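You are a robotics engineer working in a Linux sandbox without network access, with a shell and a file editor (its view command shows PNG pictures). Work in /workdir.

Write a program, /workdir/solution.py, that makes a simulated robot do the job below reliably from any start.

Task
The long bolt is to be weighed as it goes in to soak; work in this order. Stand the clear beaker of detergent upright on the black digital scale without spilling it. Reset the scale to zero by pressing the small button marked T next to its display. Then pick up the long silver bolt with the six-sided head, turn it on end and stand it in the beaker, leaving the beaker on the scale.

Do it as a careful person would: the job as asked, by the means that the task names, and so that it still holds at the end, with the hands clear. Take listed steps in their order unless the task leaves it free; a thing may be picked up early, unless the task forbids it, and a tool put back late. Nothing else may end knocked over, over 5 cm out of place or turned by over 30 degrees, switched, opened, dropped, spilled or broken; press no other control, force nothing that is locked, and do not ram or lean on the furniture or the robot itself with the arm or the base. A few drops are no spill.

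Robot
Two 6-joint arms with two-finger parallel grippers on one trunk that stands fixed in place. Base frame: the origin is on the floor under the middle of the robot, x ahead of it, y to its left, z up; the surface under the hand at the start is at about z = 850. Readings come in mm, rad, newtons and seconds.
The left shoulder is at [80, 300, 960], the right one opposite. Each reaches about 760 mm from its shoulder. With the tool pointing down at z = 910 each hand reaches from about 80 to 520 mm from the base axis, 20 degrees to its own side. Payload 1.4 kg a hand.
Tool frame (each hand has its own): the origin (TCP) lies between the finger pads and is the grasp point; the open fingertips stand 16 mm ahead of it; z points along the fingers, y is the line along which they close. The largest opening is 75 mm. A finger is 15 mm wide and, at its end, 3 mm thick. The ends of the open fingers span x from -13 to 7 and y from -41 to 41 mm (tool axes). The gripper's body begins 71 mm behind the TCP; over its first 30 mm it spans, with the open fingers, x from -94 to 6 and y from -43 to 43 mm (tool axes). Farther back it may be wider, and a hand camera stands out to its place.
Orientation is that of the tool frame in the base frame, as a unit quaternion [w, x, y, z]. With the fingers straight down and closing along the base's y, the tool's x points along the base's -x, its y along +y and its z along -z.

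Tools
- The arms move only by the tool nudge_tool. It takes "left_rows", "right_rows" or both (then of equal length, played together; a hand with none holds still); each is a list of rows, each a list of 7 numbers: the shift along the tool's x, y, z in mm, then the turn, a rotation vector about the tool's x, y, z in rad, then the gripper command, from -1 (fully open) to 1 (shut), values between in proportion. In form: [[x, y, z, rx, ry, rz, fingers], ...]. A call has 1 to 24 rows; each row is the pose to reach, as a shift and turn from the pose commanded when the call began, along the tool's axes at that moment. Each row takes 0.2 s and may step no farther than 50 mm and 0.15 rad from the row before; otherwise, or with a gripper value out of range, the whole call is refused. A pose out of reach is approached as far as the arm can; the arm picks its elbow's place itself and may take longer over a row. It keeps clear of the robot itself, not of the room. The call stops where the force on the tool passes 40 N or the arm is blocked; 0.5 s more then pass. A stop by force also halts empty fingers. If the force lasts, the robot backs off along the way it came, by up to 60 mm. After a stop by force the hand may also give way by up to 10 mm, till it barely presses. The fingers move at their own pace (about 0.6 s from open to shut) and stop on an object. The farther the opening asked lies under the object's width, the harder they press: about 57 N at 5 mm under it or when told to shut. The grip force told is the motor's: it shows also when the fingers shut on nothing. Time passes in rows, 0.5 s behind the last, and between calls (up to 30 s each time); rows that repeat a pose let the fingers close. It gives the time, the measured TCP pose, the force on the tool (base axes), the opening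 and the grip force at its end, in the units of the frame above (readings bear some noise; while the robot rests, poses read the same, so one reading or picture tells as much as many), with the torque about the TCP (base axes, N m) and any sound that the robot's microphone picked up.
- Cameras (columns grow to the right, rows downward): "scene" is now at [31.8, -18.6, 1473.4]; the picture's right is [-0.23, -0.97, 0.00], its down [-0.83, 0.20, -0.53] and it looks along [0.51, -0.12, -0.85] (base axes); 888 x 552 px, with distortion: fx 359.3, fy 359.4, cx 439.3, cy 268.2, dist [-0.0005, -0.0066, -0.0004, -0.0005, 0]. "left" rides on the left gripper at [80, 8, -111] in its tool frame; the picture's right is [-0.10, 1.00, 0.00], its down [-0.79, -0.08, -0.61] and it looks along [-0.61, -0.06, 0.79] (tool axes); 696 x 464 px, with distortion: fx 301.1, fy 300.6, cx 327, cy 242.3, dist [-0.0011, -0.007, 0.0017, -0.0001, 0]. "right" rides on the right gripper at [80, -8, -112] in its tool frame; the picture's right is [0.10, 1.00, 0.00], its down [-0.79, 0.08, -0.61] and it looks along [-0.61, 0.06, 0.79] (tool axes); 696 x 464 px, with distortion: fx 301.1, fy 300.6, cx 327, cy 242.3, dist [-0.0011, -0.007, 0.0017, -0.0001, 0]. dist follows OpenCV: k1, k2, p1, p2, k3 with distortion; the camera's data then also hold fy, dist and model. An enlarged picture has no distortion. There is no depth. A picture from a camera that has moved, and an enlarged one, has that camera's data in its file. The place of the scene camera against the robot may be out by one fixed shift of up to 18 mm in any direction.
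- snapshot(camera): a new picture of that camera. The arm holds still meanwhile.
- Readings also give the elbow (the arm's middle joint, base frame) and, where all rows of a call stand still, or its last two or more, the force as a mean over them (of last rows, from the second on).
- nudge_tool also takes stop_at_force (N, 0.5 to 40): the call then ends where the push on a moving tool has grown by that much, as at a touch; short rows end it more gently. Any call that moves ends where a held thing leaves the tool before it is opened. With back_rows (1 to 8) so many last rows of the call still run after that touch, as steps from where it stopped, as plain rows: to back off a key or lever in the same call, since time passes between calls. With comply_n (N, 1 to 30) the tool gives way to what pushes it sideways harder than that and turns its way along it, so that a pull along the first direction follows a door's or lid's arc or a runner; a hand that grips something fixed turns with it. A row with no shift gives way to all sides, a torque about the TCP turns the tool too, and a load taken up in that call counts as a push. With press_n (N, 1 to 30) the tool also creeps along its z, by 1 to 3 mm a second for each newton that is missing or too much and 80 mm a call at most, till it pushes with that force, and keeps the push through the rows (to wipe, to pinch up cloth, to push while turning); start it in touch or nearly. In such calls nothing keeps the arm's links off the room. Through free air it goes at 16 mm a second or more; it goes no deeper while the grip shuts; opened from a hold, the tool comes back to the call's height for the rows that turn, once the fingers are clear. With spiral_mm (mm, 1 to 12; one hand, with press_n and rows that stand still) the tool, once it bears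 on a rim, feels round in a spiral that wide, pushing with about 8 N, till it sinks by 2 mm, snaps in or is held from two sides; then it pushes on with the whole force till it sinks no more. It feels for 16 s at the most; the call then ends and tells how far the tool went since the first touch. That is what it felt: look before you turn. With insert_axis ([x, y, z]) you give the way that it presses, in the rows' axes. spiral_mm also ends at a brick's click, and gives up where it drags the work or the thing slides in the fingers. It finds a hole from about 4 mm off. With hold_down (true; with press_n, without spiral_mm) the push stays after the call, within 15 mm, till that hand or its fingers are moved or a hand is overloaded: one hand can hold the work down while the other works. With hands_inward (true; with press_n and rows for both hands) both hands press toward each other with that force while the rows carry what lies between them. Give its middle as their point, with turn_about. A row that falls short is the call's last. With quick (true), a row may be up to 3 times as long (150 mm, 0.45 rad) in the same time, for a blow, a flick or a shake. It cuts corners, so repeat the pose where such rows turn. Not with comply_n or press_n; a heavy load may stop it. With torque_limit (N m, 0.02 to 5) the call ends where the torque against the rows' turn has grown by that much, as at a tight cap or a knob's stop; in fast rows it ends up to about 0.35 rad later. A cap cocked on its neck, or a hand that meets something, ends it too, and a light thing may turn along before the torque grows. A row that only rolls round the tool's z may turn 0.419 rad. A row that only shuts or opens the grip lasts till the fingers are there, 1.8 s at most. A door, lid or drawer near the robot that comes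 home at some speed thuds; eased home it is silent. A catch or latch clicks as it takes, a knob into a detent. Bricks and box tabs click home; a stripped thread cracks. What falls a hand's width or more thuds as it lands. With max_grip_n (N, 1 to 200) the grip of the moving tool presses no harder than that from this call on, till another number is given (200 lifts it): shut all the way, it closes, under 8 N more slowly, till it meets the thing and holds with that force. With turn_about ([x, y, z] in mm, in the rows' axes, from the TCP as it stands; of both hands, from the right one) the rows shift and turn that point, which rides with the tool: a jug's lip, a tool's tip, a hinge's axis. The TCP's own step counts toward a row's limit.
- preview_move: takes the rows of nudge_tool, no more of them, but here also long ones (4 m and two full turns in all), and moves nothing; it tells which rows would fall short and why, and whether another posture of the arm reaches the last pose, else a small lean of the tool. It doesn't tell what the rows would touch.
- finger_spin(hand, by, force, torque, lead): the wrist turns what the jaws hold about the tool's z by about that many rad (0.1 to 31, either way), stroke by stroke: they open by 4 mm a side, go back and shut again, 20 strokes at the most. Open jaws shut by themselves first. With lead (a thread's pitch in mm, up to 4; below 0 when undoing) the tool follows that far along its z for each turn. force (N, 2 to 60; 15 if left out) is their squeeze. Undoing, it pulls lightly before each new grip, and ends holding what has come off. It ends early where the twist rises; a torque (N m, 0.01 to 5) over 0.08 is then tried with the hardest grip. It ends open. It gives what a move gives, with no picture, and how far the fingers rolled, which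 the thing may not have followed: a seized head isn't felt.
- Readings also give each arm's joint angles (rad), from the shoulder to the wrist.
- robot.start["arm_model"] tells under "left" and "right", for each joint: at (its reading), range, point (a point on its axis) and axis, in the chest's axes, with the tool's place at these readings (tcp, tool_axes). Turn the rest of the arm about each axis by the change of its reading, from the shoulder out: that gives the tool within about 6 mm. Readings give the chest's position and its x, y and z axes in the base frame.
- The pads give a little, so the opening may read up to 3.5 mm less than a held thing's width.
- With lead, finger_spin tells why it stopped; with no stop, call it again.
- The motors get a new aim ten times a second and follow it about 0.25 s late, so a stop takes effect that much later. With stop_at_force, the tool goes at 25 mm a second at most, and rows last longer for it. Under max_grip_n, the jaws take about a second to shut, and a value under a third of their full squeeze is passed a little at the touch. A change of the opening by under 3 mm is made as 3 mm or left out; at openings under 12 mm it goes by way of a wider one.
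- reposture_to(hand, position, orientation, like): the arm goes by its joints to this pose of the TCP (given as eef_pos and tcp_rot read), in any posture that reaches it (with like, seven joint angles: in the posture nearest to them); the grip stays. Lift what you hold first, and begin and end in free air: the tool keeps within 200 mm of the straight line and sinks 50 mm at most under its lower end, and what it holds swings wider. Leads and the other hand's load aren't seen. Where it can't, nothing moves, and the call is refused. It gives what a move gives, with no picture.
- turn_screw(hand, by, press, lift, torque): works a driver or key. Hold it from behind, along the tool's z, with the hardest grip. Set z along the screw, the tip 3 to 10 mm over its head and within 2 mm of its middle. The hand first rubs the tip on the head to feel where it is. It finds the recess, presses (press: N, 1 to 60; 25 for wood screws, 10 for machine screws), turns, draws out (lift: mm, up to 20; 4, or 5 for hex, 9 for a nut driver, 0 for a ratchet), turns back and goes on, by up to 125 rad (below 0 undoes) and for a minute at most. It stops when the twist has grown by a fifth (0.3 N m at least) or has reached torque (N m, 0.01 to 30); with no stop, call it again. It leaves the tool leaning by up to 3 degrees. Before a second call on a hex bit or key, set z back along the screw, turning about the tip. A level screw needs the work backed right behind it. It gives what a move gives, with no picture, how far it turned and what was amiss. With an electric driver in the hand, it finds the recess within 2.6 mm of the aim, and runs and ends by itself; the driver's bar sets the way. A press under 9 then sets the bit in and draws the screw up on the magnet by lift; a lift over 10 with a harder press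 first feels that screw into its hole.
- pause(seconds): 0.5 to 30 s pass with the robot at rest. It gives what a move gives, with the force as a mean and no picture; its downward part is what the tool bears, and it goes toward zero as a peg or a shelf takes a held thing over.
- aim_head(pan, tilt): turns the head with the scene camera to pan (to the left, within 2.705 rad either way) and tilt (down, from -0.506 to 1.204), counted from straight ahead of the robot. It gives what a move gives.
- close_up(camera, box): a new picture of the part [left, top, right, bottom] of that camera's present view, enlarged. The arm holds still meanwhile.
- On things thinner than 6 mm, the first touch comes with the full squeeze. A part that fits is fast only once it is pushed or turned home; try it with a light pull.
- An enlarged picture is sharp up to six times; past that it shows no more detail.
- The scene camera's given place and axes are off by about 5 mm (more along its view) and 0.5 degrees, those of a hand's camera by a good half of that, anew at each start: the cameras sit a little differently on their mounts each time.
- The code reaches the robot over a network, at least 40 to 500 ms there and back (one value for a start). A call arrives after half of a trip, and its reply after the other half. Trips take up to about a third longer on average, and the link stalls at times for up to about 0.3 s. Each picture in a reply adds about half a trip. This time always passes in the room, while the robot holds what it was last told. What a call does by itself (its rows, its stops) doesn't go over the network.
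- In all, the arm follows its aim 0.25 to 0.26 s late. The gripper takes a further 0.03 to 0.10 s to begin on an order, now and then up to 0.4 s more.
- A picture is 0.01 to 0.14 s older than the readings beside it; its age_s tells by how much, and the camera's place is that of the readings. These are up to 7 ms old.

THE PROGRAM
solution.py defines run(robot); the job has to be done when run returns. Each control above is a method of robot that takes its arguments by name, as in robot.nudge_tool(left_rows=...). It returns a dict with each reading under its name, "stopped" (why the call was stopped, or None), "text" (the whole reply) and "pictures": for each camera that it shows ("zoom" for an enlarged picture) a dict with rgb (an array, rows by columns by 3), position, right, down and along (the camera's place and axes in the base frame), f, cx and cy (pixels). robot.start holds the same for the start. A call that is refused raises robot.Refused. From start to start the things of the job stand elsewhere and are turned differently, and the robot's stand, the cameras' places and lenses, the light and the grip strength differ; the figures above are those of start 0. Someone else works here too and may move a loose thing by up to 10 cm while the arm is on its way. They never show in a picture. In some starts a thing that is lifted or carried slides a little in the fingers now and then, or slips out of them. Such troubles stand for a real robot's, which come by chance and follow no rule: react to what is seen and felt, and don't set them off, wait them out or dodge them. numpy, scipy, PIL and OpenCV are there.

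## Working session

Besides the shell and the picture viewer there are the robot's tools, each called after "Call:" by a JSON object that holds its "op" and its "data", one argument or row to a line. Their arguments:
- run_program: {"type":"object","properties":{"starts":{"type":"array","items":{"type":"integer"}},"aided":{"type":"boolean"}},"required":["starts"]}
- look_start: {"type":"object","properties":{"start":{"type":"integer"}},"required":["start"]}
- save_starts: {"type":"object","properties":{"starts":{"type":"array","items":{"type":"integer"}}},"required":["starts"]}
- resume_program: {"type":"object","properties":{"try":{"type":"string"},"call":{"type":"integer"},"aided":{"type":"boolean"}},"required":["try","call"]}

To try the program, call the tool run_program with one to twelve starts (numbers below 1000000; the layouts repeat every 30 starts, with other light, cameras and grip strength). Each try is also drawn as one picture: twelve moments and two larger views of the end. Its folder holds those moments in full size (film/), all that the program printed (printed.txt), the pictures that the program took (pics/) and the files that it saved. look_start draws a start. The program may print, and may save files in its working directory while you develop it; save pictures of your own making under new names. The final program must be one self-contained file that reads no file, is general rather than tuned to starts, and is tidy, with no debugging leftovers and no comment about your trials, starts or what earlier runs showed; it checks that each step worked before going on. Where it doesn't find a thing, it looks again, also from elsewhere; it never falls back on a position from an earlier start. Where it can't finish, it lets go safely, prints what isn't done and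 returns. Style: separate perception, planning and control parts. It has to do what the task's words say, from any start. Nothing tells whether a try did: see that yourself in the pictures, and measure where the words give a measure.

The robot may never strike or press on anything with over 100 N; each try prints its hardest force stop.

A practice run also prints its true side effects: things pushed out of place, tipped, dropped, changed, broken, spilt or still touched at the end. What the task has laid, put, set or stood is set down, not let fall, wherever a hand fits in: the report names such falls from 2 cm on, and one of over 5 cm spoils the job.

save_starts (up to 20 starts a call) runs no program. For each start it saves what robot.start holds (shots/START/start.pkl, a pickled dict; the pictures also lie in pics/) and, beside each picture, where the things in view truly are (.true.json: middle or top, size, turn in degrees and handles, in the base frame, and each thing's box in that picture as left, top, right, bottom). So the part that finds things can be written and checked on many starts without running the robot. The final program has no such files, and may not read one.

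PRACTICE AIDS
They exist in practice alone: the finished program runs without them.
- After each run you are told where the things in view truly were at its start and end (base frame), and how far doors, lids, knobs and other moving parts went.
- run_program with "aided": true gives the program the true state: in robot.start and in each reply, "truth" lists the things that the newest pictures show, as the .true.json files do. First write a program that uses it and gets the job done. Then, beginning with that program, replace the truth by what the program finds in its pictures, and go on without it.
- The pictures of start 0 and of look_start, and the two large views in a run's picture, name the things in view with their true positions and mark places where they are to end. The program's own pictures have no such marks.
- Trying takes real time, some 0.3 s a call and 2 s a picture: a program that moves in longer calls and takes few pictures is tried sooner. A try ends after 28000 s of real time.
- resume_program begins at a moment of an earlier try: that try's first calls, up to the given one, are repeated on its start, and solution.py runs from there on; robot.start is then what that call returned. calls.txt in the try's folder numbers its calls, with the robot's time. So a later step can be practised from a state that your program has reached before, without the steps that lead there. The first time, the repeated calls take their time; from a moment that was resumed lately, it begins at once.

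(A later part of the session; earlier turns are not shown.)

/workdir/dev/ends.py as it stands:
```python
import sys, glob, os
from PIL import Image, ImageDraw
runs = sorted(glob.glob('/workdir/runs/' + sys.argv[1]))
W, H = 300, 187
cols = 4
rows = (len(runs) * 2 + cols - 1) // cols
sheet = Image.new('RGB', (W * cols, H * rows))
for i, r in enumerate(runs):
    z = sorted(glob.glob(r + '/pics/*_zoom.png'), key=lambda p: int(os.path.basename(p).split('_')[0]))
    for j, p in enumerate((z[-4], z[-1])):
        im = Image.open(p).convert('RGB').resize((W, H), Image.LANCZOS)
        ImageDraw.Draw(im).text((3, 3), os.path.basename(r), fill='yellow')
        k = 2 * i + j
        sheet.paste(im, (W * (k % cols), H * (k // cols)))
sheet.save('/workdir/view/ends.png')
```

View /workdir/view/ends.png

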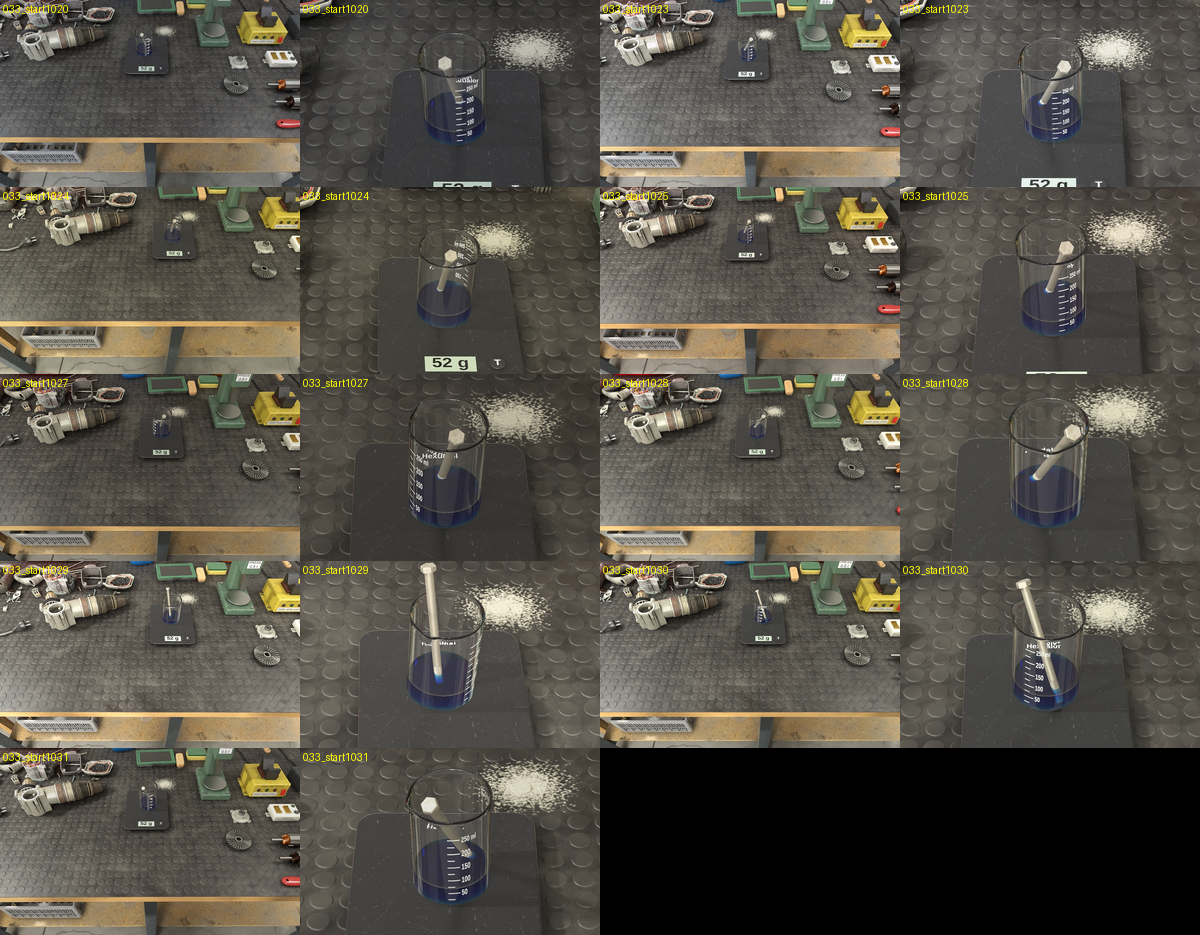

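```bash
cd /workdir; python - <<'E'
from PIL import Image
s=Image.new('RGB',(1200,267))
for i,n in enumerate(('086','099','105')):
    s.paste(Image.open(f'runs/033_start1024/pics/{n}_zoom.png').convert('RGB').resize((400,267)),(400*i,0))
s.save('view/tare1024.png')
E
```

```text
(no output)
```

View /workdir/view/tare1024.png

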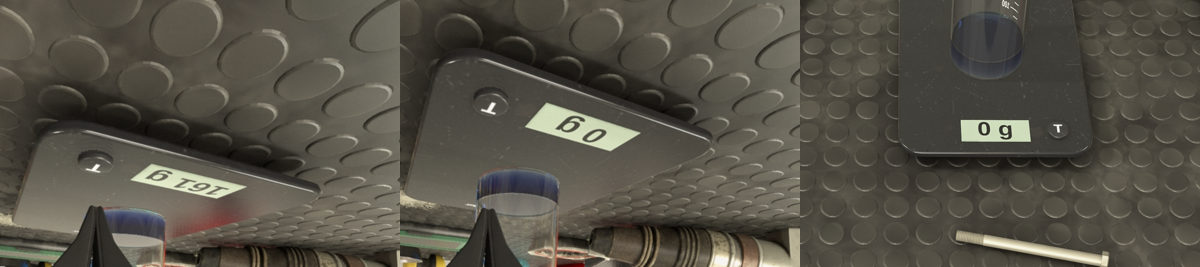

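Call:
{"op": "run_program", "data": {
  "starts": [1034,1036,1037,1038,1040,1041,1042,1044,1045]
}}

```text
start 1034: the program ran to its end; ended at 168 s after 135 calls; force stops 0; side effects: none; picture: runs/034_start1034/film.png
truly, at the start (base frame, mm): cup of bath detergent middle [530.0, 154.0, 897.0], turned -173.0 degrees; small digital scale pan top [678.0, -30.0, 868.0], turned -90.0 degrees; small digital scale tare button middle [574.0, -85.0, 869.0], slid to -0.0 (shut 0.0, open 2.0); long hex bolt middle [456.0, -112.0, 856.0], turned 123.0 degrees; face gear middle [505.0, -360.0, 857.0], turned -90.0 degrees; scorched armature middle [420.0, -550.0, 871.0], turned -90.0 degrees; new armature middle [495.0, -550.0, 871.0], turned -90.0 degrees; grease brush middle [345.0, -570.0, 858.0], turned -90.0 degrees; hammer gear case middle [720.0, 306.0, 894.0], turned -67.0 degrees; hammer plug middle [637.0, 566.0, 866.0], turned -60.0 degrees; small digital scale middle [660.0, -30.0, 859.0], turned -90.0 degrees; hammer armature middle [746.0, 459.0, 893.0], turned to -0.0 degrees (shut 0.0, open 360.0); press ram middle [790.0, -320.0, 1042.0], slid to 0.0 (shut 0.0, open 32.0); armature tester switch middle [729.0, -594.0, 885.0], turned to -9.0 degrees (shut -9.0, open 9.0); flange screw middle [842.0, 344.0, 856.0], turned 94.0 degrees
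truly, at the end (base frame, mm): cup of bath detergent middle [680.0, -26.0, 915.0], turned 165.0 degrees; small digital scale pan top [678.0, -30.0, 868.0], turned -90.0 degrees; small digital scale tare button middle [574.0, -85.0, 869.0], slid to -0.0 (shut 0.0, open 2.0); long hex bolt middle [677.0, -23.0, 934.0], turned -151.0 degrees; scorched armature middle [420.0, -550.0, 871.0], turned -90.0 degrees; face gear middle [505.0, -360.0, 857.0], turned -90.0 degrees; new armature middle [495.0, -550.0, 871.0], turned -90.0 degrees; grease brush middle [345.0, -570.0, 858.0], turned -90.0 degrees; crank gear in the case middle [664.0, 406.0, 917.0], turned to -0.0 degrees (shut 0.0, open 360.0); ball bearing started in its seat middle [625.0, -400.0, 872.0], slid to 0.0 (shut 0.0, open 6.0); motor end shield middle [625.0, -400.0, 860.0], turned -90.0 degrees; fuse test key middle [621.0, -606.0, 880.0], slid to -0.0 (shut 0.0, open 2.0); hammer gear case middle [720.0, 306.0, 894.0], turned -67.0 degrees; hammer plug middle [637.0, 566.0, 866.0], turned -60.0 degrees; press ram middle [790.0, -320.0, 1042.0], slid to 0.0 (shut 0.0, open 32.0); hammer armature middle [746.0, 459.0, 893.0], turned to -0.0 degrees (shut 0.0, open 360.0)
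truly, parts that move: small digital scale tare button slides from 0 (shut) to 2 (open) mm: -0 at the start, -0 to 0.3 on the way, -0 at the end; hammer armature turns from 0 (shut) to 360 (open) degrees: -0 at the start, -0 to -0 on the way, -0 at the end; press ram slides from 0 (shut) to 32 (open) mm: 0 at the start, 0 to 0 on the way, 0 at the end; armature tester switch turns from -9 (shut) to 9 (open) degrees: -9 at the start, -9 to -9 on the way, -9 at the end; ball bearing started in its seat slides from 0 (shut) to 6 (open) mm: 0 at the start, 0 to 0 on the way, 0 at the end; crank gear in the case turns from 0 (shut) to 360 (open) degrees: -0 at the start, -0 to -0 on the way, -0 at the end; press lever turns from 0 (shut) to 140 (open) degrees: -0 at the start, -0 to -0 on the way, -0 at the end; bit case lid turns from 0 (shut) to 170 (open) degrees: -0 at the start, -0 to -0 on the way, -0 at the end

start 1036: the program ran to its end; ended at 184 s after 133 calls; force stops 0; side effects: none; picture: runs/034_start1036/film.png
truly, at the start (base frame, mm): cup of bath detergent middle [474.0, 52.0, 897.0], turned -2.0 degrees; small digital scale pan top [678.0, -30.0, 868.0], turned -90.0 degrees; small digital scale tare button middle [574.0, -85.0, 869.0], slid to -0.0 (shut 0.0, open 2.0); long hex bolt middle [360.0, -111.0, 856.0], turned -101.0 degrees; face gear middle [505.0, -360.0, 857.0], turned -90.0 degrees; motor end shield middle [625.0, -400.0, 860.0], turned -90.0 degrees; scorched armature middle [420.0, -550.0, 871.0], turned -90.0 degrees; new armature middle [495.0, -550.0, 871.0], turned -90.0 degrees; grease brush middle [345.0, -570.0, 858.0], turned -90.0 degrees; hammer gear case middle [720.0, 306.0, 894.0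], turned -67.0 degrees; hammer plug middle [637.0, 566.0, 866.0], turned -60.0 degrees; fuse test key middle [621.0, -606.0, 880.0], slid to -0.0 (shut 0.0, open 2.0); small digital scale middle [660.0, -30.0, 859.0], turned -90.0 degrees; hammer armature middle [746.0, 459.0, 893.0], turned to -0.0 degrees (shut 0.0, open 360.0); press ram middle [790.0, -320.0, 1042.0], slid to 0.0 (shut 0.0, open 32.0); armature tester switch middle [729.0, -594.0, 885.0], turned to -9.0 degrees (shut -9.0, open 9.0)
truly, at the end (base frame, mm): cup of bath detergent middle [681.0, -31.0, 915.0], turned -19.0 degrees; small digital scale pan top [678.0, -30.0, 868.0], turned -90.0 degrees; small digital scale tare button middle [574.0, -85.0, 869.0], slid to -0.0 (shut 0.0, open 2.0); long hex bolt middle [686.0, -35.0, 934.0], turned -147.0 degrees; scorched armature middle [420.0, -550.0, 871.0], turned -90.0 degrees; face gear middle [505.0, -360.0, 857.0], turned -90.0 degrees; grease brush middle [345.0, -570.0, 858.0], turned -90.0 degrees; new armature middle [495.0, -550.0, 871.0], turned -90.0 degrees; crank gear in the case middle [664.0, 406.0, 917.0], turned to -0.0 degrees (shut 0.0, open 360.0); ball bearing started in its seat middle [625.0, -400.0, 872.0], slid to 0.0 (shut 0.0, open 6.0); motor end shield middle [625.0, -400.0, 860.0], turned -90.0 degrees; fuse test key middle [621.0, -606.0, 880.0], slid to -0.0 (shut 0.0, open 2.0); hammer plug middle [637.0, 566.0, 866.0], turned -60.0 degrees; hammer gear case middle [720.0, 306.0, 894.0], turned -67.0 degrees; press ram middle [790.0, -320.0, 1042.0], slid to 0.0 (shut 0.0, open 32.0)
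truly, parts that move: small digital scale tare button slides from 0 (shut) to 2 (open) mm: -0 at the start, -0 to 1.3 on the way, -0 at the end; fuse test key slides from 0 (shut) to 2 (open) mm: -0 at the start, -0 to -0 on the way, -0 at the end; hammer armature turns from 0 (shut) to 360 (open) degrees: -0 at the start, -0 to -0 on the way, -0 at the end; press ram slides from 0 (shut) to 32 (open) mm: 0 at the start, 0 to 0 on the way, 0 at the end; armature tester switch turns from -9 (shut) to 9 (open) degrees: -9 at the start, -9 to -9 on the way, -9 at the end; crank gear in the case turns from 0 (shut) to 360 (open) degrees: -0 at the start, -0 to -0 on the way, -0 at the end; ball bearing started in its seat slides from 0 (shut) to 6 (open) mm: 0 at the start, 0 to 0 on the way, 0 at the end; bit case lid turns from 0 (shut) to 170 (open) degrees: -0 at the start, -0 to -0 on the way, -0 at the end

start 1037: the program ran to its end; ended at 162 s after 128 calls; force stops 0; side effects: none; picture: runs/034_start1037/film.png
truly, at the start (base frame, mm): cup of bath detergent middle [448.0, 148.0, 897.0], turned 80.0 degrees; small digital scale pan top [678.0, -30.0, 868.0], turned -90.0 degrees; small digital scale tare button middle [574.0, -85.0, 869.0], slid to -0.0 (shut 0.0, open 2.0); long hex bolt middle [423.0, -257.0, 856.0], turned -168.0 degrees; face gear middle [505.0, -360.0, 857.0], turned -90.0 degrees; ball bearing started in its seat middle [625.0, -400.0, 872.0], slid to 0.0 (shut 0.0, open 6.0); scorched armature middle [420.0, -550.0, 871.0], turned -90.0 degrees; motor end shield middle [625.0, -400.0, 860.0], turned -90.0 degrees; new armature middle [495.0, -550.0, 871.0], turned -90.0 degrees; grease brush middle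 [345.0, -570.0, 858.0], turned -90.0 degrees; hammer gear case middle [720.0, 306.0, 894.0], turned -67.0 degrees; hammer plug middle [637.0, 566.0, 866.0], turned -60.0 degrees; fuse test key middle [621.0, -606.0, 880.0], slid to -0.0 (shut 0.0, open 2.0); small digital scale middle [660.0, -30.0, 859.0], turned -90.0 degrees; hammer armature middle [746.0, 459.0, 893.0], turned to -0.0 degrees (shut 0.0, open 360.0); press ram middle [790.0, -320.0, 1042.0], slid to 0.0 (shut 0.0, open 32.0)
truly, at the end (base frame, mm): cup of bath detergent middle [677.0, -32.0, 915.0], turned 55.0 degrees; small digital scale pan top [678.0, -30.0, 868.0], turned -90.0 degrees; small digital scale tare button middle [574.0, -85.0, 869.0], slid to -0.0 (shut 0.0, open 2.0); long hex bolt middle [683.0, -30.0, 927.0], turned -154.0 degrees; scorched armature middle [420.0, -550.0, 871.0], turned -90.0 degrees; face gear middle [505.0, -360.0, 857.0], turned -90.0 degrees; new armature middle [495.0, -550.0, 871.0], turned -90.0 degrees; grease brush middle [345.0, -570.0, 858.0], turned -90.0 degrees; crank gear in the case middle [664.0, 406.0, 917.0], turned to -0.0 degrees (shut 0.0, open 360.0); ball bearing started in its seat middle [625.0, -400.0, 872.0], slid to 0.0 (shut 0.0, open 6.0); motor end shield middle [625.0, -400.0, 860.0], turned -90.0 degrees; hammer plug middle [637.0, 566.0, 866.0], turned -60.0 degrees; fuse test key middle [621.0, -606.0, 880.0], slid to -0.0 (shut 0.0, open 2.0); hammer gear case middle [720.0, 306.0, 894.0], turned -67.0 degrees; press ram middle [790.0, -320.0, 1042.0], slid to 0.0 (shut 0.0, open 32.0); hammer armature middle [746.0, 459.0, 893.0], turned to -0.0 degrees (shut 0.0, open 360.0)
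truly, parts that move: small digital scale tare button slides from 0 (shut) to 2 (open) mm: -0 at the start, -0 to 0.5 on the way, -0 at the end; ball bearing started in its seat slides from 0 (shut) to 6 (open) mm: 0 at the start, 0 to 0 on the way, 0 at the end; fuse test key slides from 0 (shut) to 2 (open) mm: -0 at the start, -0 to -0 on the way, -0 at the end; hammer armature turns from 0 (shut) to 360 (open) degrees: -0 at the start, -0 to -0 on the way, -0 at the end; press ram slides from 0 (shut) to 32 (open) mm: 0 at the start, 0 to 0 on the way, 0 at the end; armature tester switch turns from -9 (shut) to 9 (open) degrees: -9 at the start, -9 to -9 on the way, -9 at the end; crank gear in the case turns from 0 (shut) to 360 (open) degrees: -0 at the start, -0 to -0 on the way, -0 at the end; bit case lid turns from 0 (shut) to 170 (open) degrees: -0 at the start, -0 to -0 on the way, -0 at the end

start 1038: the program ran to its end; ended at 245 s after 186 calls; force stops 0; side effects: none; picture: runs/034_start1038/film.png
truly, at the start (base frame, mm): cup of bath detergent middle [436.0, 161.0, 897.0], turned -50.0 degrees; small digital scale pan top [728.0, -30.0, 868.0], turned -90.0 degrees; small digital scale tare button middle [624.0, -85.0, 869.0], slid to -0.0 (shut 0.0, open 2.0); long hex bolt middle [460.0, -62.0, 856.0], turned -123.0 degrees; face gear middle [555.0, -360.0, 857.0], turned -90.0 degrees; scorched armature middle [470.0, -550.0, 871.0], turned -90.0 degrees; grease brush middle [395.0, -570.0, 858.0], turned -90.0 degrees; new armature middle [545.0, -550.0, 871.0], turned -90.0 degrees; motor end shield middle [675.0, -400.0, 860.0], turned -90.0 degrees; hammer gear case middle [770.0, 306.0, 894.0],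 turned -67.0 degrees; hammer plug middle [687.0, 566.0, 866.0], turned -60.0 degrees; fuse test key middle [671.0, -606.0, 880.0], slid to -0.0 (shut 0.0, open 2.0); small digital scale middle [710.0, -30.0, 859.0], turned -90.0 degrees; hammer armature middle [796.0, 459.0, 893.0], turned to -0.0 degrees (shut 0.0, open 360.0)
truly, at the end (base frame, mm): cup of bath detergent middle [718.0, -21.0, 915.0], turned -88.0 degrees; small digital scale pan top [728.0, -30.0, 868.0], turned -90.0 degrees; small digital scale tare button middle [624.0, -85.0, 869.0], slid to -0.0 (shut 0.0, open 2.0); long hex bolt middle [712.0, -25.0, 926.0], turned 33.0 degrees; scorched armature middle [470.0, -550.0, 871.0], turned -90.0 degrees; grease brush middle [395.0, -570.0, 858.0], turned -90.0 degrees; face gear middle [555.0, -360.0, 857.0], turned -90.0 degrees; new armature middle [545.0, -550.0, 871.0], turned -90.0 degrees; ball bearing started in its seat middle [675.0, -400.0, 872.0], slid to 0.0 (shut 0.0, open 6.0); crank gear in the case middle [714.0, 406.0, 917.0], turned to -0.0 degrees (shut 0.0, open 360.0); motor end shield middle [675.0, -400.0, 860.0], turned -90.0 degrees; fuse test key middle [671.0, -606.0, 880.0], slid to -0.0 (shut 0.0, open 2.0); hammer plug middle [687.0, 566.0, 866.0], turned -60.0 degrees
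truly, parts that move: small digital scale tare button slides from 0 (shut) to 2 (open) mm: -0 at the start, -0 to 1.9 on the way, -0 at the end; fuse test key slides from 0 (shut) to 2 (open) mm: -0 at the start, -0 to -0 on the way, -0 at the end; hammer armature turns from 0 (shut) to 360 (open) degrees: -0 at the start, -0 to -0 on the way, -0 at the end; press ram slides from 0 (shut) to 32 (open) mm: 0 at the start, 0 to 0 on the way, 0 at the end; ball bearing started in its seat slides from 0 (shut) to 6 (open) mm: 0 at the start, 0 to 0 on the way, 0 at the end; crank gear in the case turns from 0 (shut) to 360 (open) degrees: -0 at the start, -0 to -0 on the way, -0 at the end; bit case lid turns from 0 (shut) to 170 (open) degrees: -0 at the start, -0 to -0 on the way, -0 at the end; press lever turns from 0 (shut) to 140 (open) degrees: -0 at the start, -0 to -0 on the way, -0 at the end

start 1040: the program ran to its end; ended at 163 s after 147 calls; force stops 0; side effects: none; picture: runs/034_start1040/film.png
truly, at the start (base frame, mm): cup of bath detergent middle [552.0, 308.0, 897.0], turned 175.0 degrees; small digital scale pan top [678.0, 20.0, 868.0], turned -90.0 degrees; small digital scale tare button middle [574.0, -35.0, 869.0], slid to -0.0 (shut 0.0, open 2.0); long hex bolt middle [439.0, 3.0, 856.0], turned -99.0 degrees; face gear middle [505.0, -310.0, 857.0], turned -90.0 degrees; scorched armature middle [420.0, -500.0, 871.0], turned -90.0 degrees; new armature middle [495.0, -500.0, 871.0], turned -90.0 degrees; ball bearing started in its seat middle [625.0, -350.0, 872.0], slid to 0.0 (shut 0.0, open 6.0); grease brush middle [345.0, -520.0, 858.0], turned -90.0 degrees; motor end shield middle [625.0, -350.0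, 860.0], turned -90.0 degrees; fuse test key middle [621.0, -556.0, 880.0], slid to -0.0 (shut 0.0, open 2.0); hammer plug middle [637.0, 616.0, 866.0], turned -60.0 degrees; cartridge fuse middle [610.0, -639.0, 855.0], turned -90.0 degrees; crank gear in the case middle [664.0, 456.0, 917.0], turned to -0.0 degrees (shut 0.0, open 360.0); armature tester switch middle [729.0, -544.0, 885.0], turned to -9.0 degrees (shut -9.0, open 9.0); small digital scale middle [660.0, 20.0, 859.0], turned -90.0 degrees
truly, at the end (base frame, mm): cup of bath detergent middle [670.0, 14.0, 915.0], turned 148.0 degrees; small digital scale tare button middle [574.0, -35.0, 869.0], slid to -0.0 (shut 0.0, open 2.0); long hex bolt middle [667.0, 6.0, 934.0], turned 159.0 degrees; scorched armature middle [420.0, -500.0, 871.0], turned -90.0 degrees; grease brush middle [345.0, -520.0, 858.0], turned -90.0 degrees; new armature middle [495.0, -500.0, 871.0], turned -90.0 degrees; face gear middle [505.0, -310.0, 857.0], turned -90.0 degrees; crank gear in the case middle [664.0, 456.0, 917.0], turned to -0.0 degrees (shut 0.0, open 360.0); ball bearing started in its seat middle [625.0, -350.0, 872.0], slid to 0.0 (shut 0.0, open 6.0); motor end shield middle [625.0, -350.0, 860.0], turned -90.0 degrees; fuse test key middle [621.0, -556.0, 880.0], slid to -0.0 (shut 0.0, open 2.0); hammer gear case middle [720.0, 356.0, 894.0], turned -67.0 degrees; hammer plug middle [637.0, 616.0, 866.0], turned -60.0 degrees; cartridge fuse middle [610.0, -639.0, 855.0], turned -90.0 degrees; hammer armature middle [746.0, 509.0, 893.0], turned to -0.0 degrees (shut 0.0, open 360.0); press ram middle [790.0, -270.0, 1042.0], slid to 0.0 (shut 0.0, open 32.0)
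truly, parts that move: small digital scale tare button slides from 0 (shut) to 2 (open) mm: -0 at the start, -0 to 0.6 on the way, -0 at the end; ball bearing started in its seat slides from 0 (shut) to 6 (open) mm: 0 at the start, 0 to 0 on the way, 0 at the end; fuse test key slides from 0 (shut) to 2 (open) mm: -0 at the start, -0 to -0 on the way, -0 at the end; crank gear in the case turns from 0 (shut) to 360 (open) degrees: -0 at the start, -0 to -0 on the way, -0 at the end; armature tester switch turns from -9 (shut) to 9 (open) degrees: -9 at the start, -9 to -9 on the way, -9 at the end; press ram slides from 0 (shut) to 32 (open) mm: 0 at the start, 0 to 0 on the way, 0 at the end; hammer armature turns from 0 (shut) to 360 (open) degrees: -0 at the start, -0 to -0 on the way, -0 at the end; bit case lid turns from 0 (shut) to 170 (open) degrees: -0 at the start, -0 to -0 on the way, -0 at the end

start 1041: the program ran to its end; ended at 251 s after 205 calls; force stops 0; side effects: none; picture: runs/034_start1041/film.png
truly, at the start (base frame, mm): cup of bath detergent middle [589.0, 208.0, 897.0], turned 177.0 degrees; small digital scale pan top [728.0, -30.0, 868.0], turned -90.0 degrees; small digital scale tare button middle [624.0, -85.0, 869.0], slid to -0.0 (shut 0.0, open 2.0); long hex bolt middle [564.0, -255.0, 856.0], turned 159.0 degrees; face gear middle [555.0, -360.0, 857.0], turned -90.0 degrees; scorched armature middle [470.0, -550.0, 871.0], turned -90.0 degrees; grease brush middle [395.0, -570.0, 858.0], turned -90.0 degrees; new armature middle [545.0, -550.0, 871.0], turned -90.0 degrees; motor end shield middle [675.0, -400.0, 860.0], turned -90.0 degrees; hammer gear case middle [770.0, 306.0, 894.0],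 turned -67.0 degrees; hammer plug middle [687.0, 566.0, 866.0], turned -60.0 degrees; fuse test key middle [671.0, -606.0, 880.0], slid to -0.0 (shut 0.0, open 2.0); small digital scale middle [710.0, -30.0, 859.0], turned -90.0 degrees; hammer armature middle [796.0, 459.0, 893.0], turned to -0.0 degrees (shut 0.0, open 360.0)
truly, at the end (base frame, mm): cup of bath detergent middle [713.0, -24.0, 915.0], turned 168.0 degrees; small digital scale pan top [728.0, -30.0, 868.0], turned -90.0 degrees; small digital scale tare button middle [624.0, -85.0, 869.0], slid to -0.0 (shut 0.0, open 2.0); long hex bolt middle [706.0, -26.0, 926.0], turned 16.0 degrees; scorched armature middle [470.0, -550.0, 871.0], turned -90.0 degrees; grease brush middle [395.0, -570.0, 858.0], turned -90.0 degrees; face gear middle [555.0, -360.0, 857.0], turned -90.0 degrees; new armature middle [545.0, -550.0, 871.0], turned -90.0 degrees; crank gear in the case middle [714.0, 406.0, 917.0], turned to -0.0 degrees (shut 0.0, open 360.0); ball bearing started in its seat middle [675.0, -400.0, 872.0], slid to 0.0 (shut 0.0, open 6.0); motor end shield middle [675.0, -400.0, 860.0], turned -90.0 degrees; fuse test key middle [671.0, -606.0, 880.0], slid to -0.0 (shut 0.0, open 2.0); hammer plug middle [687.0, 566.0, 866.0], turned -60.0 degrees
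truly, parts that move: small digital scale tare button slides from 0 (shut) to 2 (open) mm: -0 at the start, -0 to 1.4 on the way, -0 at the end; fuse test key slides from 0 (shut) to 2 (open) mm: -0 at the start, -0 to -0 on the way, -0 at the end; hammer armature turns from 0 (shut) to 360 (open) degrees: -0 at the start, -0 to -0 on the way, -0 at the end; press ram slides from 0 (shut) to 32 (open) mm: 0 at the start, 0 to 0 on the way, 0 at the end; ball bearing started in its seat slides from 0 (shut) to 6 (open) mm: 0 at the start, 0 to 0 on the way, 0 at the end; crank gear in the case turns from 0 (shut) to 360 (open) degrees: -0 at the start, -0 to -0 on the way, -0 at the end; bit case lid turns from 0 (shut) to 170 (open) degrees: -0 at the start, -0 to -0 on the way, -0 at the end; armature tester switch turns from -9 (shut) to 9 (open) degrees: -9 at the start, -9 to -9 on the way, -9 at the end
Looking again: stopped in row 4 (left hand): the held thing left the tool; the commanded pose is now the measured one.
Looking again: the bolt is no longer where it was.

start 1042: the program ran to its end; ended at 383 s after 267 calls; force stops 0; side effects: none; picture: runs/034_start1042/film.png
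truly, at the start (base frame, mm): cup of bath detergent middle [465.0, 228.0, 897.0], turned 169.0 degrees; small digital scale pan top [678.0, -30.0, 868.0], turned -90.0 degrees; small digital scale tare button middle [574.0, -85.0, 869.0], slid to -0.0 (shut 0.0, open 2.0); long hex bolt middle [498.0, -191.0, 856.0], turned 56.0 degrees; face gear middle [505.0, -360.0, 857.0], turned -90.0 degrees; motor end shield middle [625.0, -400.0, 860.0], turned -90.0 degrees; scorched armature middle [420.0, -550.0, 871.0], turned -90.0 degrees; new armature middle [495.0, -550.0, 871.0], turned -90.0 degrees; grease brush middle [345.0, -570.0, 858.0], turned -90.0 degrees; crank gear in the case middle [664.0, 406.0, 917.0], turned to -0.0 degrees (shut 0.0, open 360.0); small digital scale middle [660.0, -30.0, 859.0], turned -90.0 degrees; fuse test key middle [621.0, -606.0, 880.0], slid to -0.0 (shut 0.0, open 2.0); hammer gear case middle [720.0, 306.0, 894.0], turned -67.0 degrees; hammer plug middle [637.0, 566.0, 866.0], turned -60.0 degrees; press ram middle [790.0, -320.0, 1042.0], slid to 0.0 (shut 0.0, open 32.0); armature tester switch middle [729.0, -594.0, 885.0], turned to -9.0 degrees (shut -9.0, open 9.0)
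truly, at the end (base frame, mm): cup of bath detergent middle [678.0, -28.0, 915.0], turned 144.0 degrees; small digital scale pan top [678.0, -30.0, 868.0], turned -90.0 degrees; small digital scale tare button middle [574.0, -85.0, 869.0], slid to -0.0 (shut 0.0, open 2.0); long hex bolt middle [670.0, -26.0, 927.0], turned 20.0 degrees; scorched armature middle [420.0, -550.0, 871.0], turned -90.0 degrees; face gear middle [505.0, -360.0, 857.0], turned -90.0 degrees; new armature middle [495.0, -550.0, 871.0], turned -90.0 degrees; grease brush middle [345.0, -570.0, 858.0], turned -90.0 degrees; crank gear in the case middle [664.0, 406.0, 917.0], turned to -0.0 degrees (shut 0.0, open 360.0); ball bearing started in its seat middle [625.0, -400.0, 872.0], slid to 0.0 (shut 0.0, open 6.0); motor end shield middle [625.0, -400.0, 860.0], turned -90.0 degrees; hammer plug middle [637.0, 566.0, 866.0], turned -60.0 degrees; fuse test key middle [621.0, -606.0, 880.0], slid to -0.0 (shut 0.0, open 2.0); hammer gear case middle [720.0, 306.0, 894.0], turned -67.0 degrees; press ram middle [790.0, -320.0, 1042.0], slid to 0.0 (shut 0.0, open 32.0); hammer armature middle [746.0, 459.0, 893.0], turned to -0.0 degrees (shut 0.0, open 360.0)
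truly, parts that move: small digital scale tare button slides from 0 (shut) to 2 (open) mm: -0 at the start, -0 to 1.3 on the way, -0 at the end; crank gear in the case turns from 0 (shut) to 360 (open) degrees: -0 at the start, -0 to -0 on the way, -0 at the end; fuse test key slides from 0 (shut) to 2 (open) mm: -0 at the start, -0 to -0 on the way, -0 at the end; press ram slides from 0 (shut) to 32 (open) mm: 0 at the start, 0 to 0 on the way, 0 at the end; armature tester switch turns from -9 (shut) to 9 (open) degrees: -9 at the start, -9 to -9 on the way, -9 at the end; hammer armature turns from 0 (shut) to 360 (open) degrees: -0 at the start, -0 to -0 on the way, -0 at the end; ball bearing started in its seat slides from 0 (shut) to 6 (open) mm: 0 at the start, 0 to 0 on the way, 0 at the end; press lever turns from 0 (shut) to 140 (open) degrees: -0 at the start, -0 to -0 on the way, -0 at the end
Looking again: the beaker has slid down in the fingers.
Looking again: stopped in row 1 (right hand): the held thing left the tool; the commanded pose is now the measured one.
Looking again: the bolt is no longer where it was.

start 1044: the program ran to its end; ended at 190 s after 167 calls; force stops 0; side effects: none; picture: runs/034_start1044/film.png
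truly, at the start (base frame, mm): cup of bath detergent middle [498.0, 213.0, 897.0], turned 109.0 degrees; small digital scale pan top [678.0, -30.0, 868.0], turned -90.0 degrees; small digital scale tare button middle [574.0, -85.0, 869.0], slid to -0.0 (shut 0.0, open 2.0); long hex bolt middle [504.0, -120.0, 856.0], turned 90.0 degrees; face gear middle [505.0, -360.0, 857.0], turned -90.0 degrees; ball bearing started in its seat middle [625.0, -400.0, 872.0], slid to 0.0 (shut 0.0, open 6.0); motor end shield middle [625.0, -400.0, 860.0], turned -90.0 degrees; scorched armature middle [420.0, -550.0, 871.0], turned -90.0 degrees; new armature middle [495.0, -550.0, 871.0], turned -90.0 degrees; grease brush middle [345.0, -570.0, 858.0], turned -90.0 degrees; crank gear in the case middle [664.0, 406.0, 917.0], turned to -0.0 degrees (shut 0.0, open 360.0); fuse test key middle [621.0, -606.0, 880.0], slid to -0.0 (shut 0.0, open 2.0); small digital scale middle [660.0, -30.0, 859.0], turned -90.0 degrees; hammer gear case middle [720.0, 306.0, 894.0], turned -67.0 degrees; press ram middle [790.0, -320.0, 1042.0], slid to 0.0 (shut 0.0, open 32.0); hammer plug middle [637.0, 566.0, 866.0], turned -60.0 degrees
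truly, at the end (base frame, mm): cup of bath detergent middle [673.0, -37.0, 915.0], turned 89.0 degrees; small digital scale pan top [678.0, -30.0, 868.0], turned -90.0 degrees; small digital scale tare button middle [574.0, -85.0, 869.0], slid to -0.0 (shut 0.0, open 2.0); long hex bolt middle [668.0, -39.0, 926.0], turned 27.0 degrees; scorched armature middle [420.0, -550.0, 871.0], turned -90.0 degrees; face gear middle [505.0, -360.0, 857.0], turned -90.0 degrees; new armature middle [495.0, -550.0, 871.0], turned -90.0 degrees; grease brush middle [345.0, -570.0, 858.0], turned -90.0 degrees; crank gear in the case middle [664.0, 406.0, 917.0], turned to -0.0 degrees (shut 0.0, open 360.0); ball bearing started in its seat middle [625.0, -400.0, 872.0], slid to 0.0 (shut 0.0, open 6.0); motor end shield middle [625.0, -400.0, 860.0], turned -90.0 degrees; fuse test key middle [621.0, -606.0, 880.0], slid to -0.0 (shut 0.0, open 2.0); hammer plug middle [637.0, 566.0, 866.0], turned -60.0 degrees; hammer gear case middle [720.0, 306.0, 894.0], turned -67.0 degrees; press ram middle [790.0, -320.0, 1042.0], slid to 0.0 (shut 0.0, open 32.0); hammer armature middle [746.0, 459.0, 893.0], turned to -0.0 degrees (shut 0.0, open 360.0)
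truly, parts that move: small digital scale tare button slides from 0 (shut) to 2 (open) mm: -0 at the start, -0 to 0.8 on the way, -0 at the end; ball bearing started in its seat slides from 0 (shut) to 6 (open) mm: 0 at the start, 0 to 0 on the way, 0 at the end; crank gear in the case turns from 0 (shut) to 360 (open) degrees: -0 at the start, -0 to -0 on the way, -0 at the end; fuse test key slides from 0 (shut) to 2 (open) mm: -0 at the start, -0 to -0 on the way, -0 at the end; press ram slides from 0 (shut) to 32 (open) mm: 0 at the start, 0 to 0 on the way, 0 at the end; armature tester switch turns from -9 (shut) to 9 (open) degrees: -9 at the start, -9 to -9 on the way, -9 at the end; hammer armature turns from 0 (shut) to 360 (open) degrees: -0 at the start, -0 to -0 on the way, -0 at the end; bit case lid turns from 0 (shut) to 170 (open) degrees: -0 at the start, -0 to -0 on the way, -0 at the end
Looking again: stopped in row 5 (left hand): the held thing left the tool; the commanded pose is now the measured one.

start 1045: the program ran to its end; ended at 221 s after 176 calls; force stops 0; side effects: none; picture: runs/034_start1045/film.png
truly, at the start (base frame, mm): cup of bath detergent middle [517.0, 214.0, 897.0], turned 64.0 degrees; small digital scale pan top [728.0, 20.0, 868.0], turned -90.0 degrees; small digital scale tare button middle [624.0, -35.0, 869.0], slid to -0.0 (shut 0.0, open 2.0); long hex bolt middle [559.0, -210.0, 856.0], turned -159.0 degrees; face gear middle [555.0, -310.0, 857.0], turned -90.0 degrees; scorched armature middle [470.0, -500.0, 871.0], turned -90.0 degrees; grease brush middle [395.0, -520.0, 858.0], turned -90.0 degrees; new armature middle [545.0, -500.0, 871.0], turned -90.0 degrees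; ball bearing started in its seat middle [675.0, -350.0, 872.0], slid to 0.0 (shut 0.0, open 6.0); motor end shield middle [675.0, -350.0, 860.0], turned -90.0 degrees; fuse test key middle [671.0, -556.0, 880.0], slid to -0.0 (shut 0.0, open 2.0); cartridge fuse middle [660.0, -639.0, 855.0], turned -90.0 degrees; crank gear in the case middle [714.0, 456.0, 917.0], turned to -0.0 degrees (shut 0.0, open 360.0); cartridge fuse middle [690.0, -639.0, 855.0], turned -90.0 degrees; small digital scale middle [710.0, 20.0, 859.0], turned -90.0 degrees
truly, at the end (base frame, mm): cup of bath detergent middle [716.0, 26.0, 915.0], turned 51.0 degrees; small digital scale tare button middle [624.0, -35.0, 869.0], slid to -0.0 (shut 0.0, open 2.0); long hex bolt middle [710.0, 27.0, 926.0], turned -11.0 degrees; scorched armature middle [470.0, -500.0, 871.0], turned -90.0 degrees; grease brush middle [395.0, -520.0, 858.0], turned -90.0 degrees; new armature middle [545.0, -500.0, 871.0], turned -90.0 degrees; face gear middle [555.0, -310.0, 857.0], turned -90.0 degrees; crank gear in the case middle [714.0, 456.0, 917.0], turned to -0.0 degrees (shut 0.0, open 360.0); ball bearing started in its seat middle [675.0, -350.0, 872.0], slid to 0.0 (shut 0.0, open 6.0); motor end shield middle [675.0, -350.0, 860.0], turned -90.0 degrees; fuse test key middle [671.0, -556.0, 880.0], slid to -0.0 (shut 0.0, open 2.0); hammer gear case middle [770.0, 356.0, 894.0], turned -67.0 degrees
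truly, parts that move: small digital scale tare button slides from 0 (shut) to 2 (open) mm: -0 at the start, -0 to 0.4 on the way, -0 at the end; ball bearing started in its seat slides from 0 (shut) to 6 (open) mm: 0 at the start, 0 to 0 on the way, 0 at the end; fuse test key slides from 0 (shut) to 2 (open) mm: -0 at the start, -0 to -0 on the way, -0 at the end; crank gear in the case turns from 0 (shut) to 360 (open) degrees: -0 at the start, -0 to -0 on the way, -0 at the end; press ram slides from 0 (shut) to 32 (open) mm: 0 at the start, 0 to 0 on the way, 0 at the end; armature tester switch turns from -9 (shut) to 9 (open) degrees: -9 at the start, -9 to -9 on the way, -9 at the end; vice jaw slides from 0 (shut) to 80 (open) mm: 0 at the start, 0 to 0 on the way, 0 at the end; hammer armature turns from 0 (shut) to 360 (open) degrees: -0 at the start, -0 to -0 on the way, -0 at the end
```

```bash
cd /workdir; python dev/ends.py '034*'; python - <<'E'
from PIL import Image
s=Image.new('RGB',(1100,3*516))
for i,n in enumerate((1041,1042,1044)):
    s.paste(Image.open(f'runs/034_start{n}/film.png').convert('RGB').crop((0,0,1280,600)).resize((1100,516),Image.LANCZOS),(0,516*i))
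s.save('view/slips034.png')
E
cmp solution.py runs/034_start1045/solution.py && cmp solution.py runs/032_start912/solution.py && echo same; grep -n "#" solution.py | grep -i "start\|run\|trial\|debug"; grep -n "open(\|truth\|pickle" solution.py
```

```text
same
```

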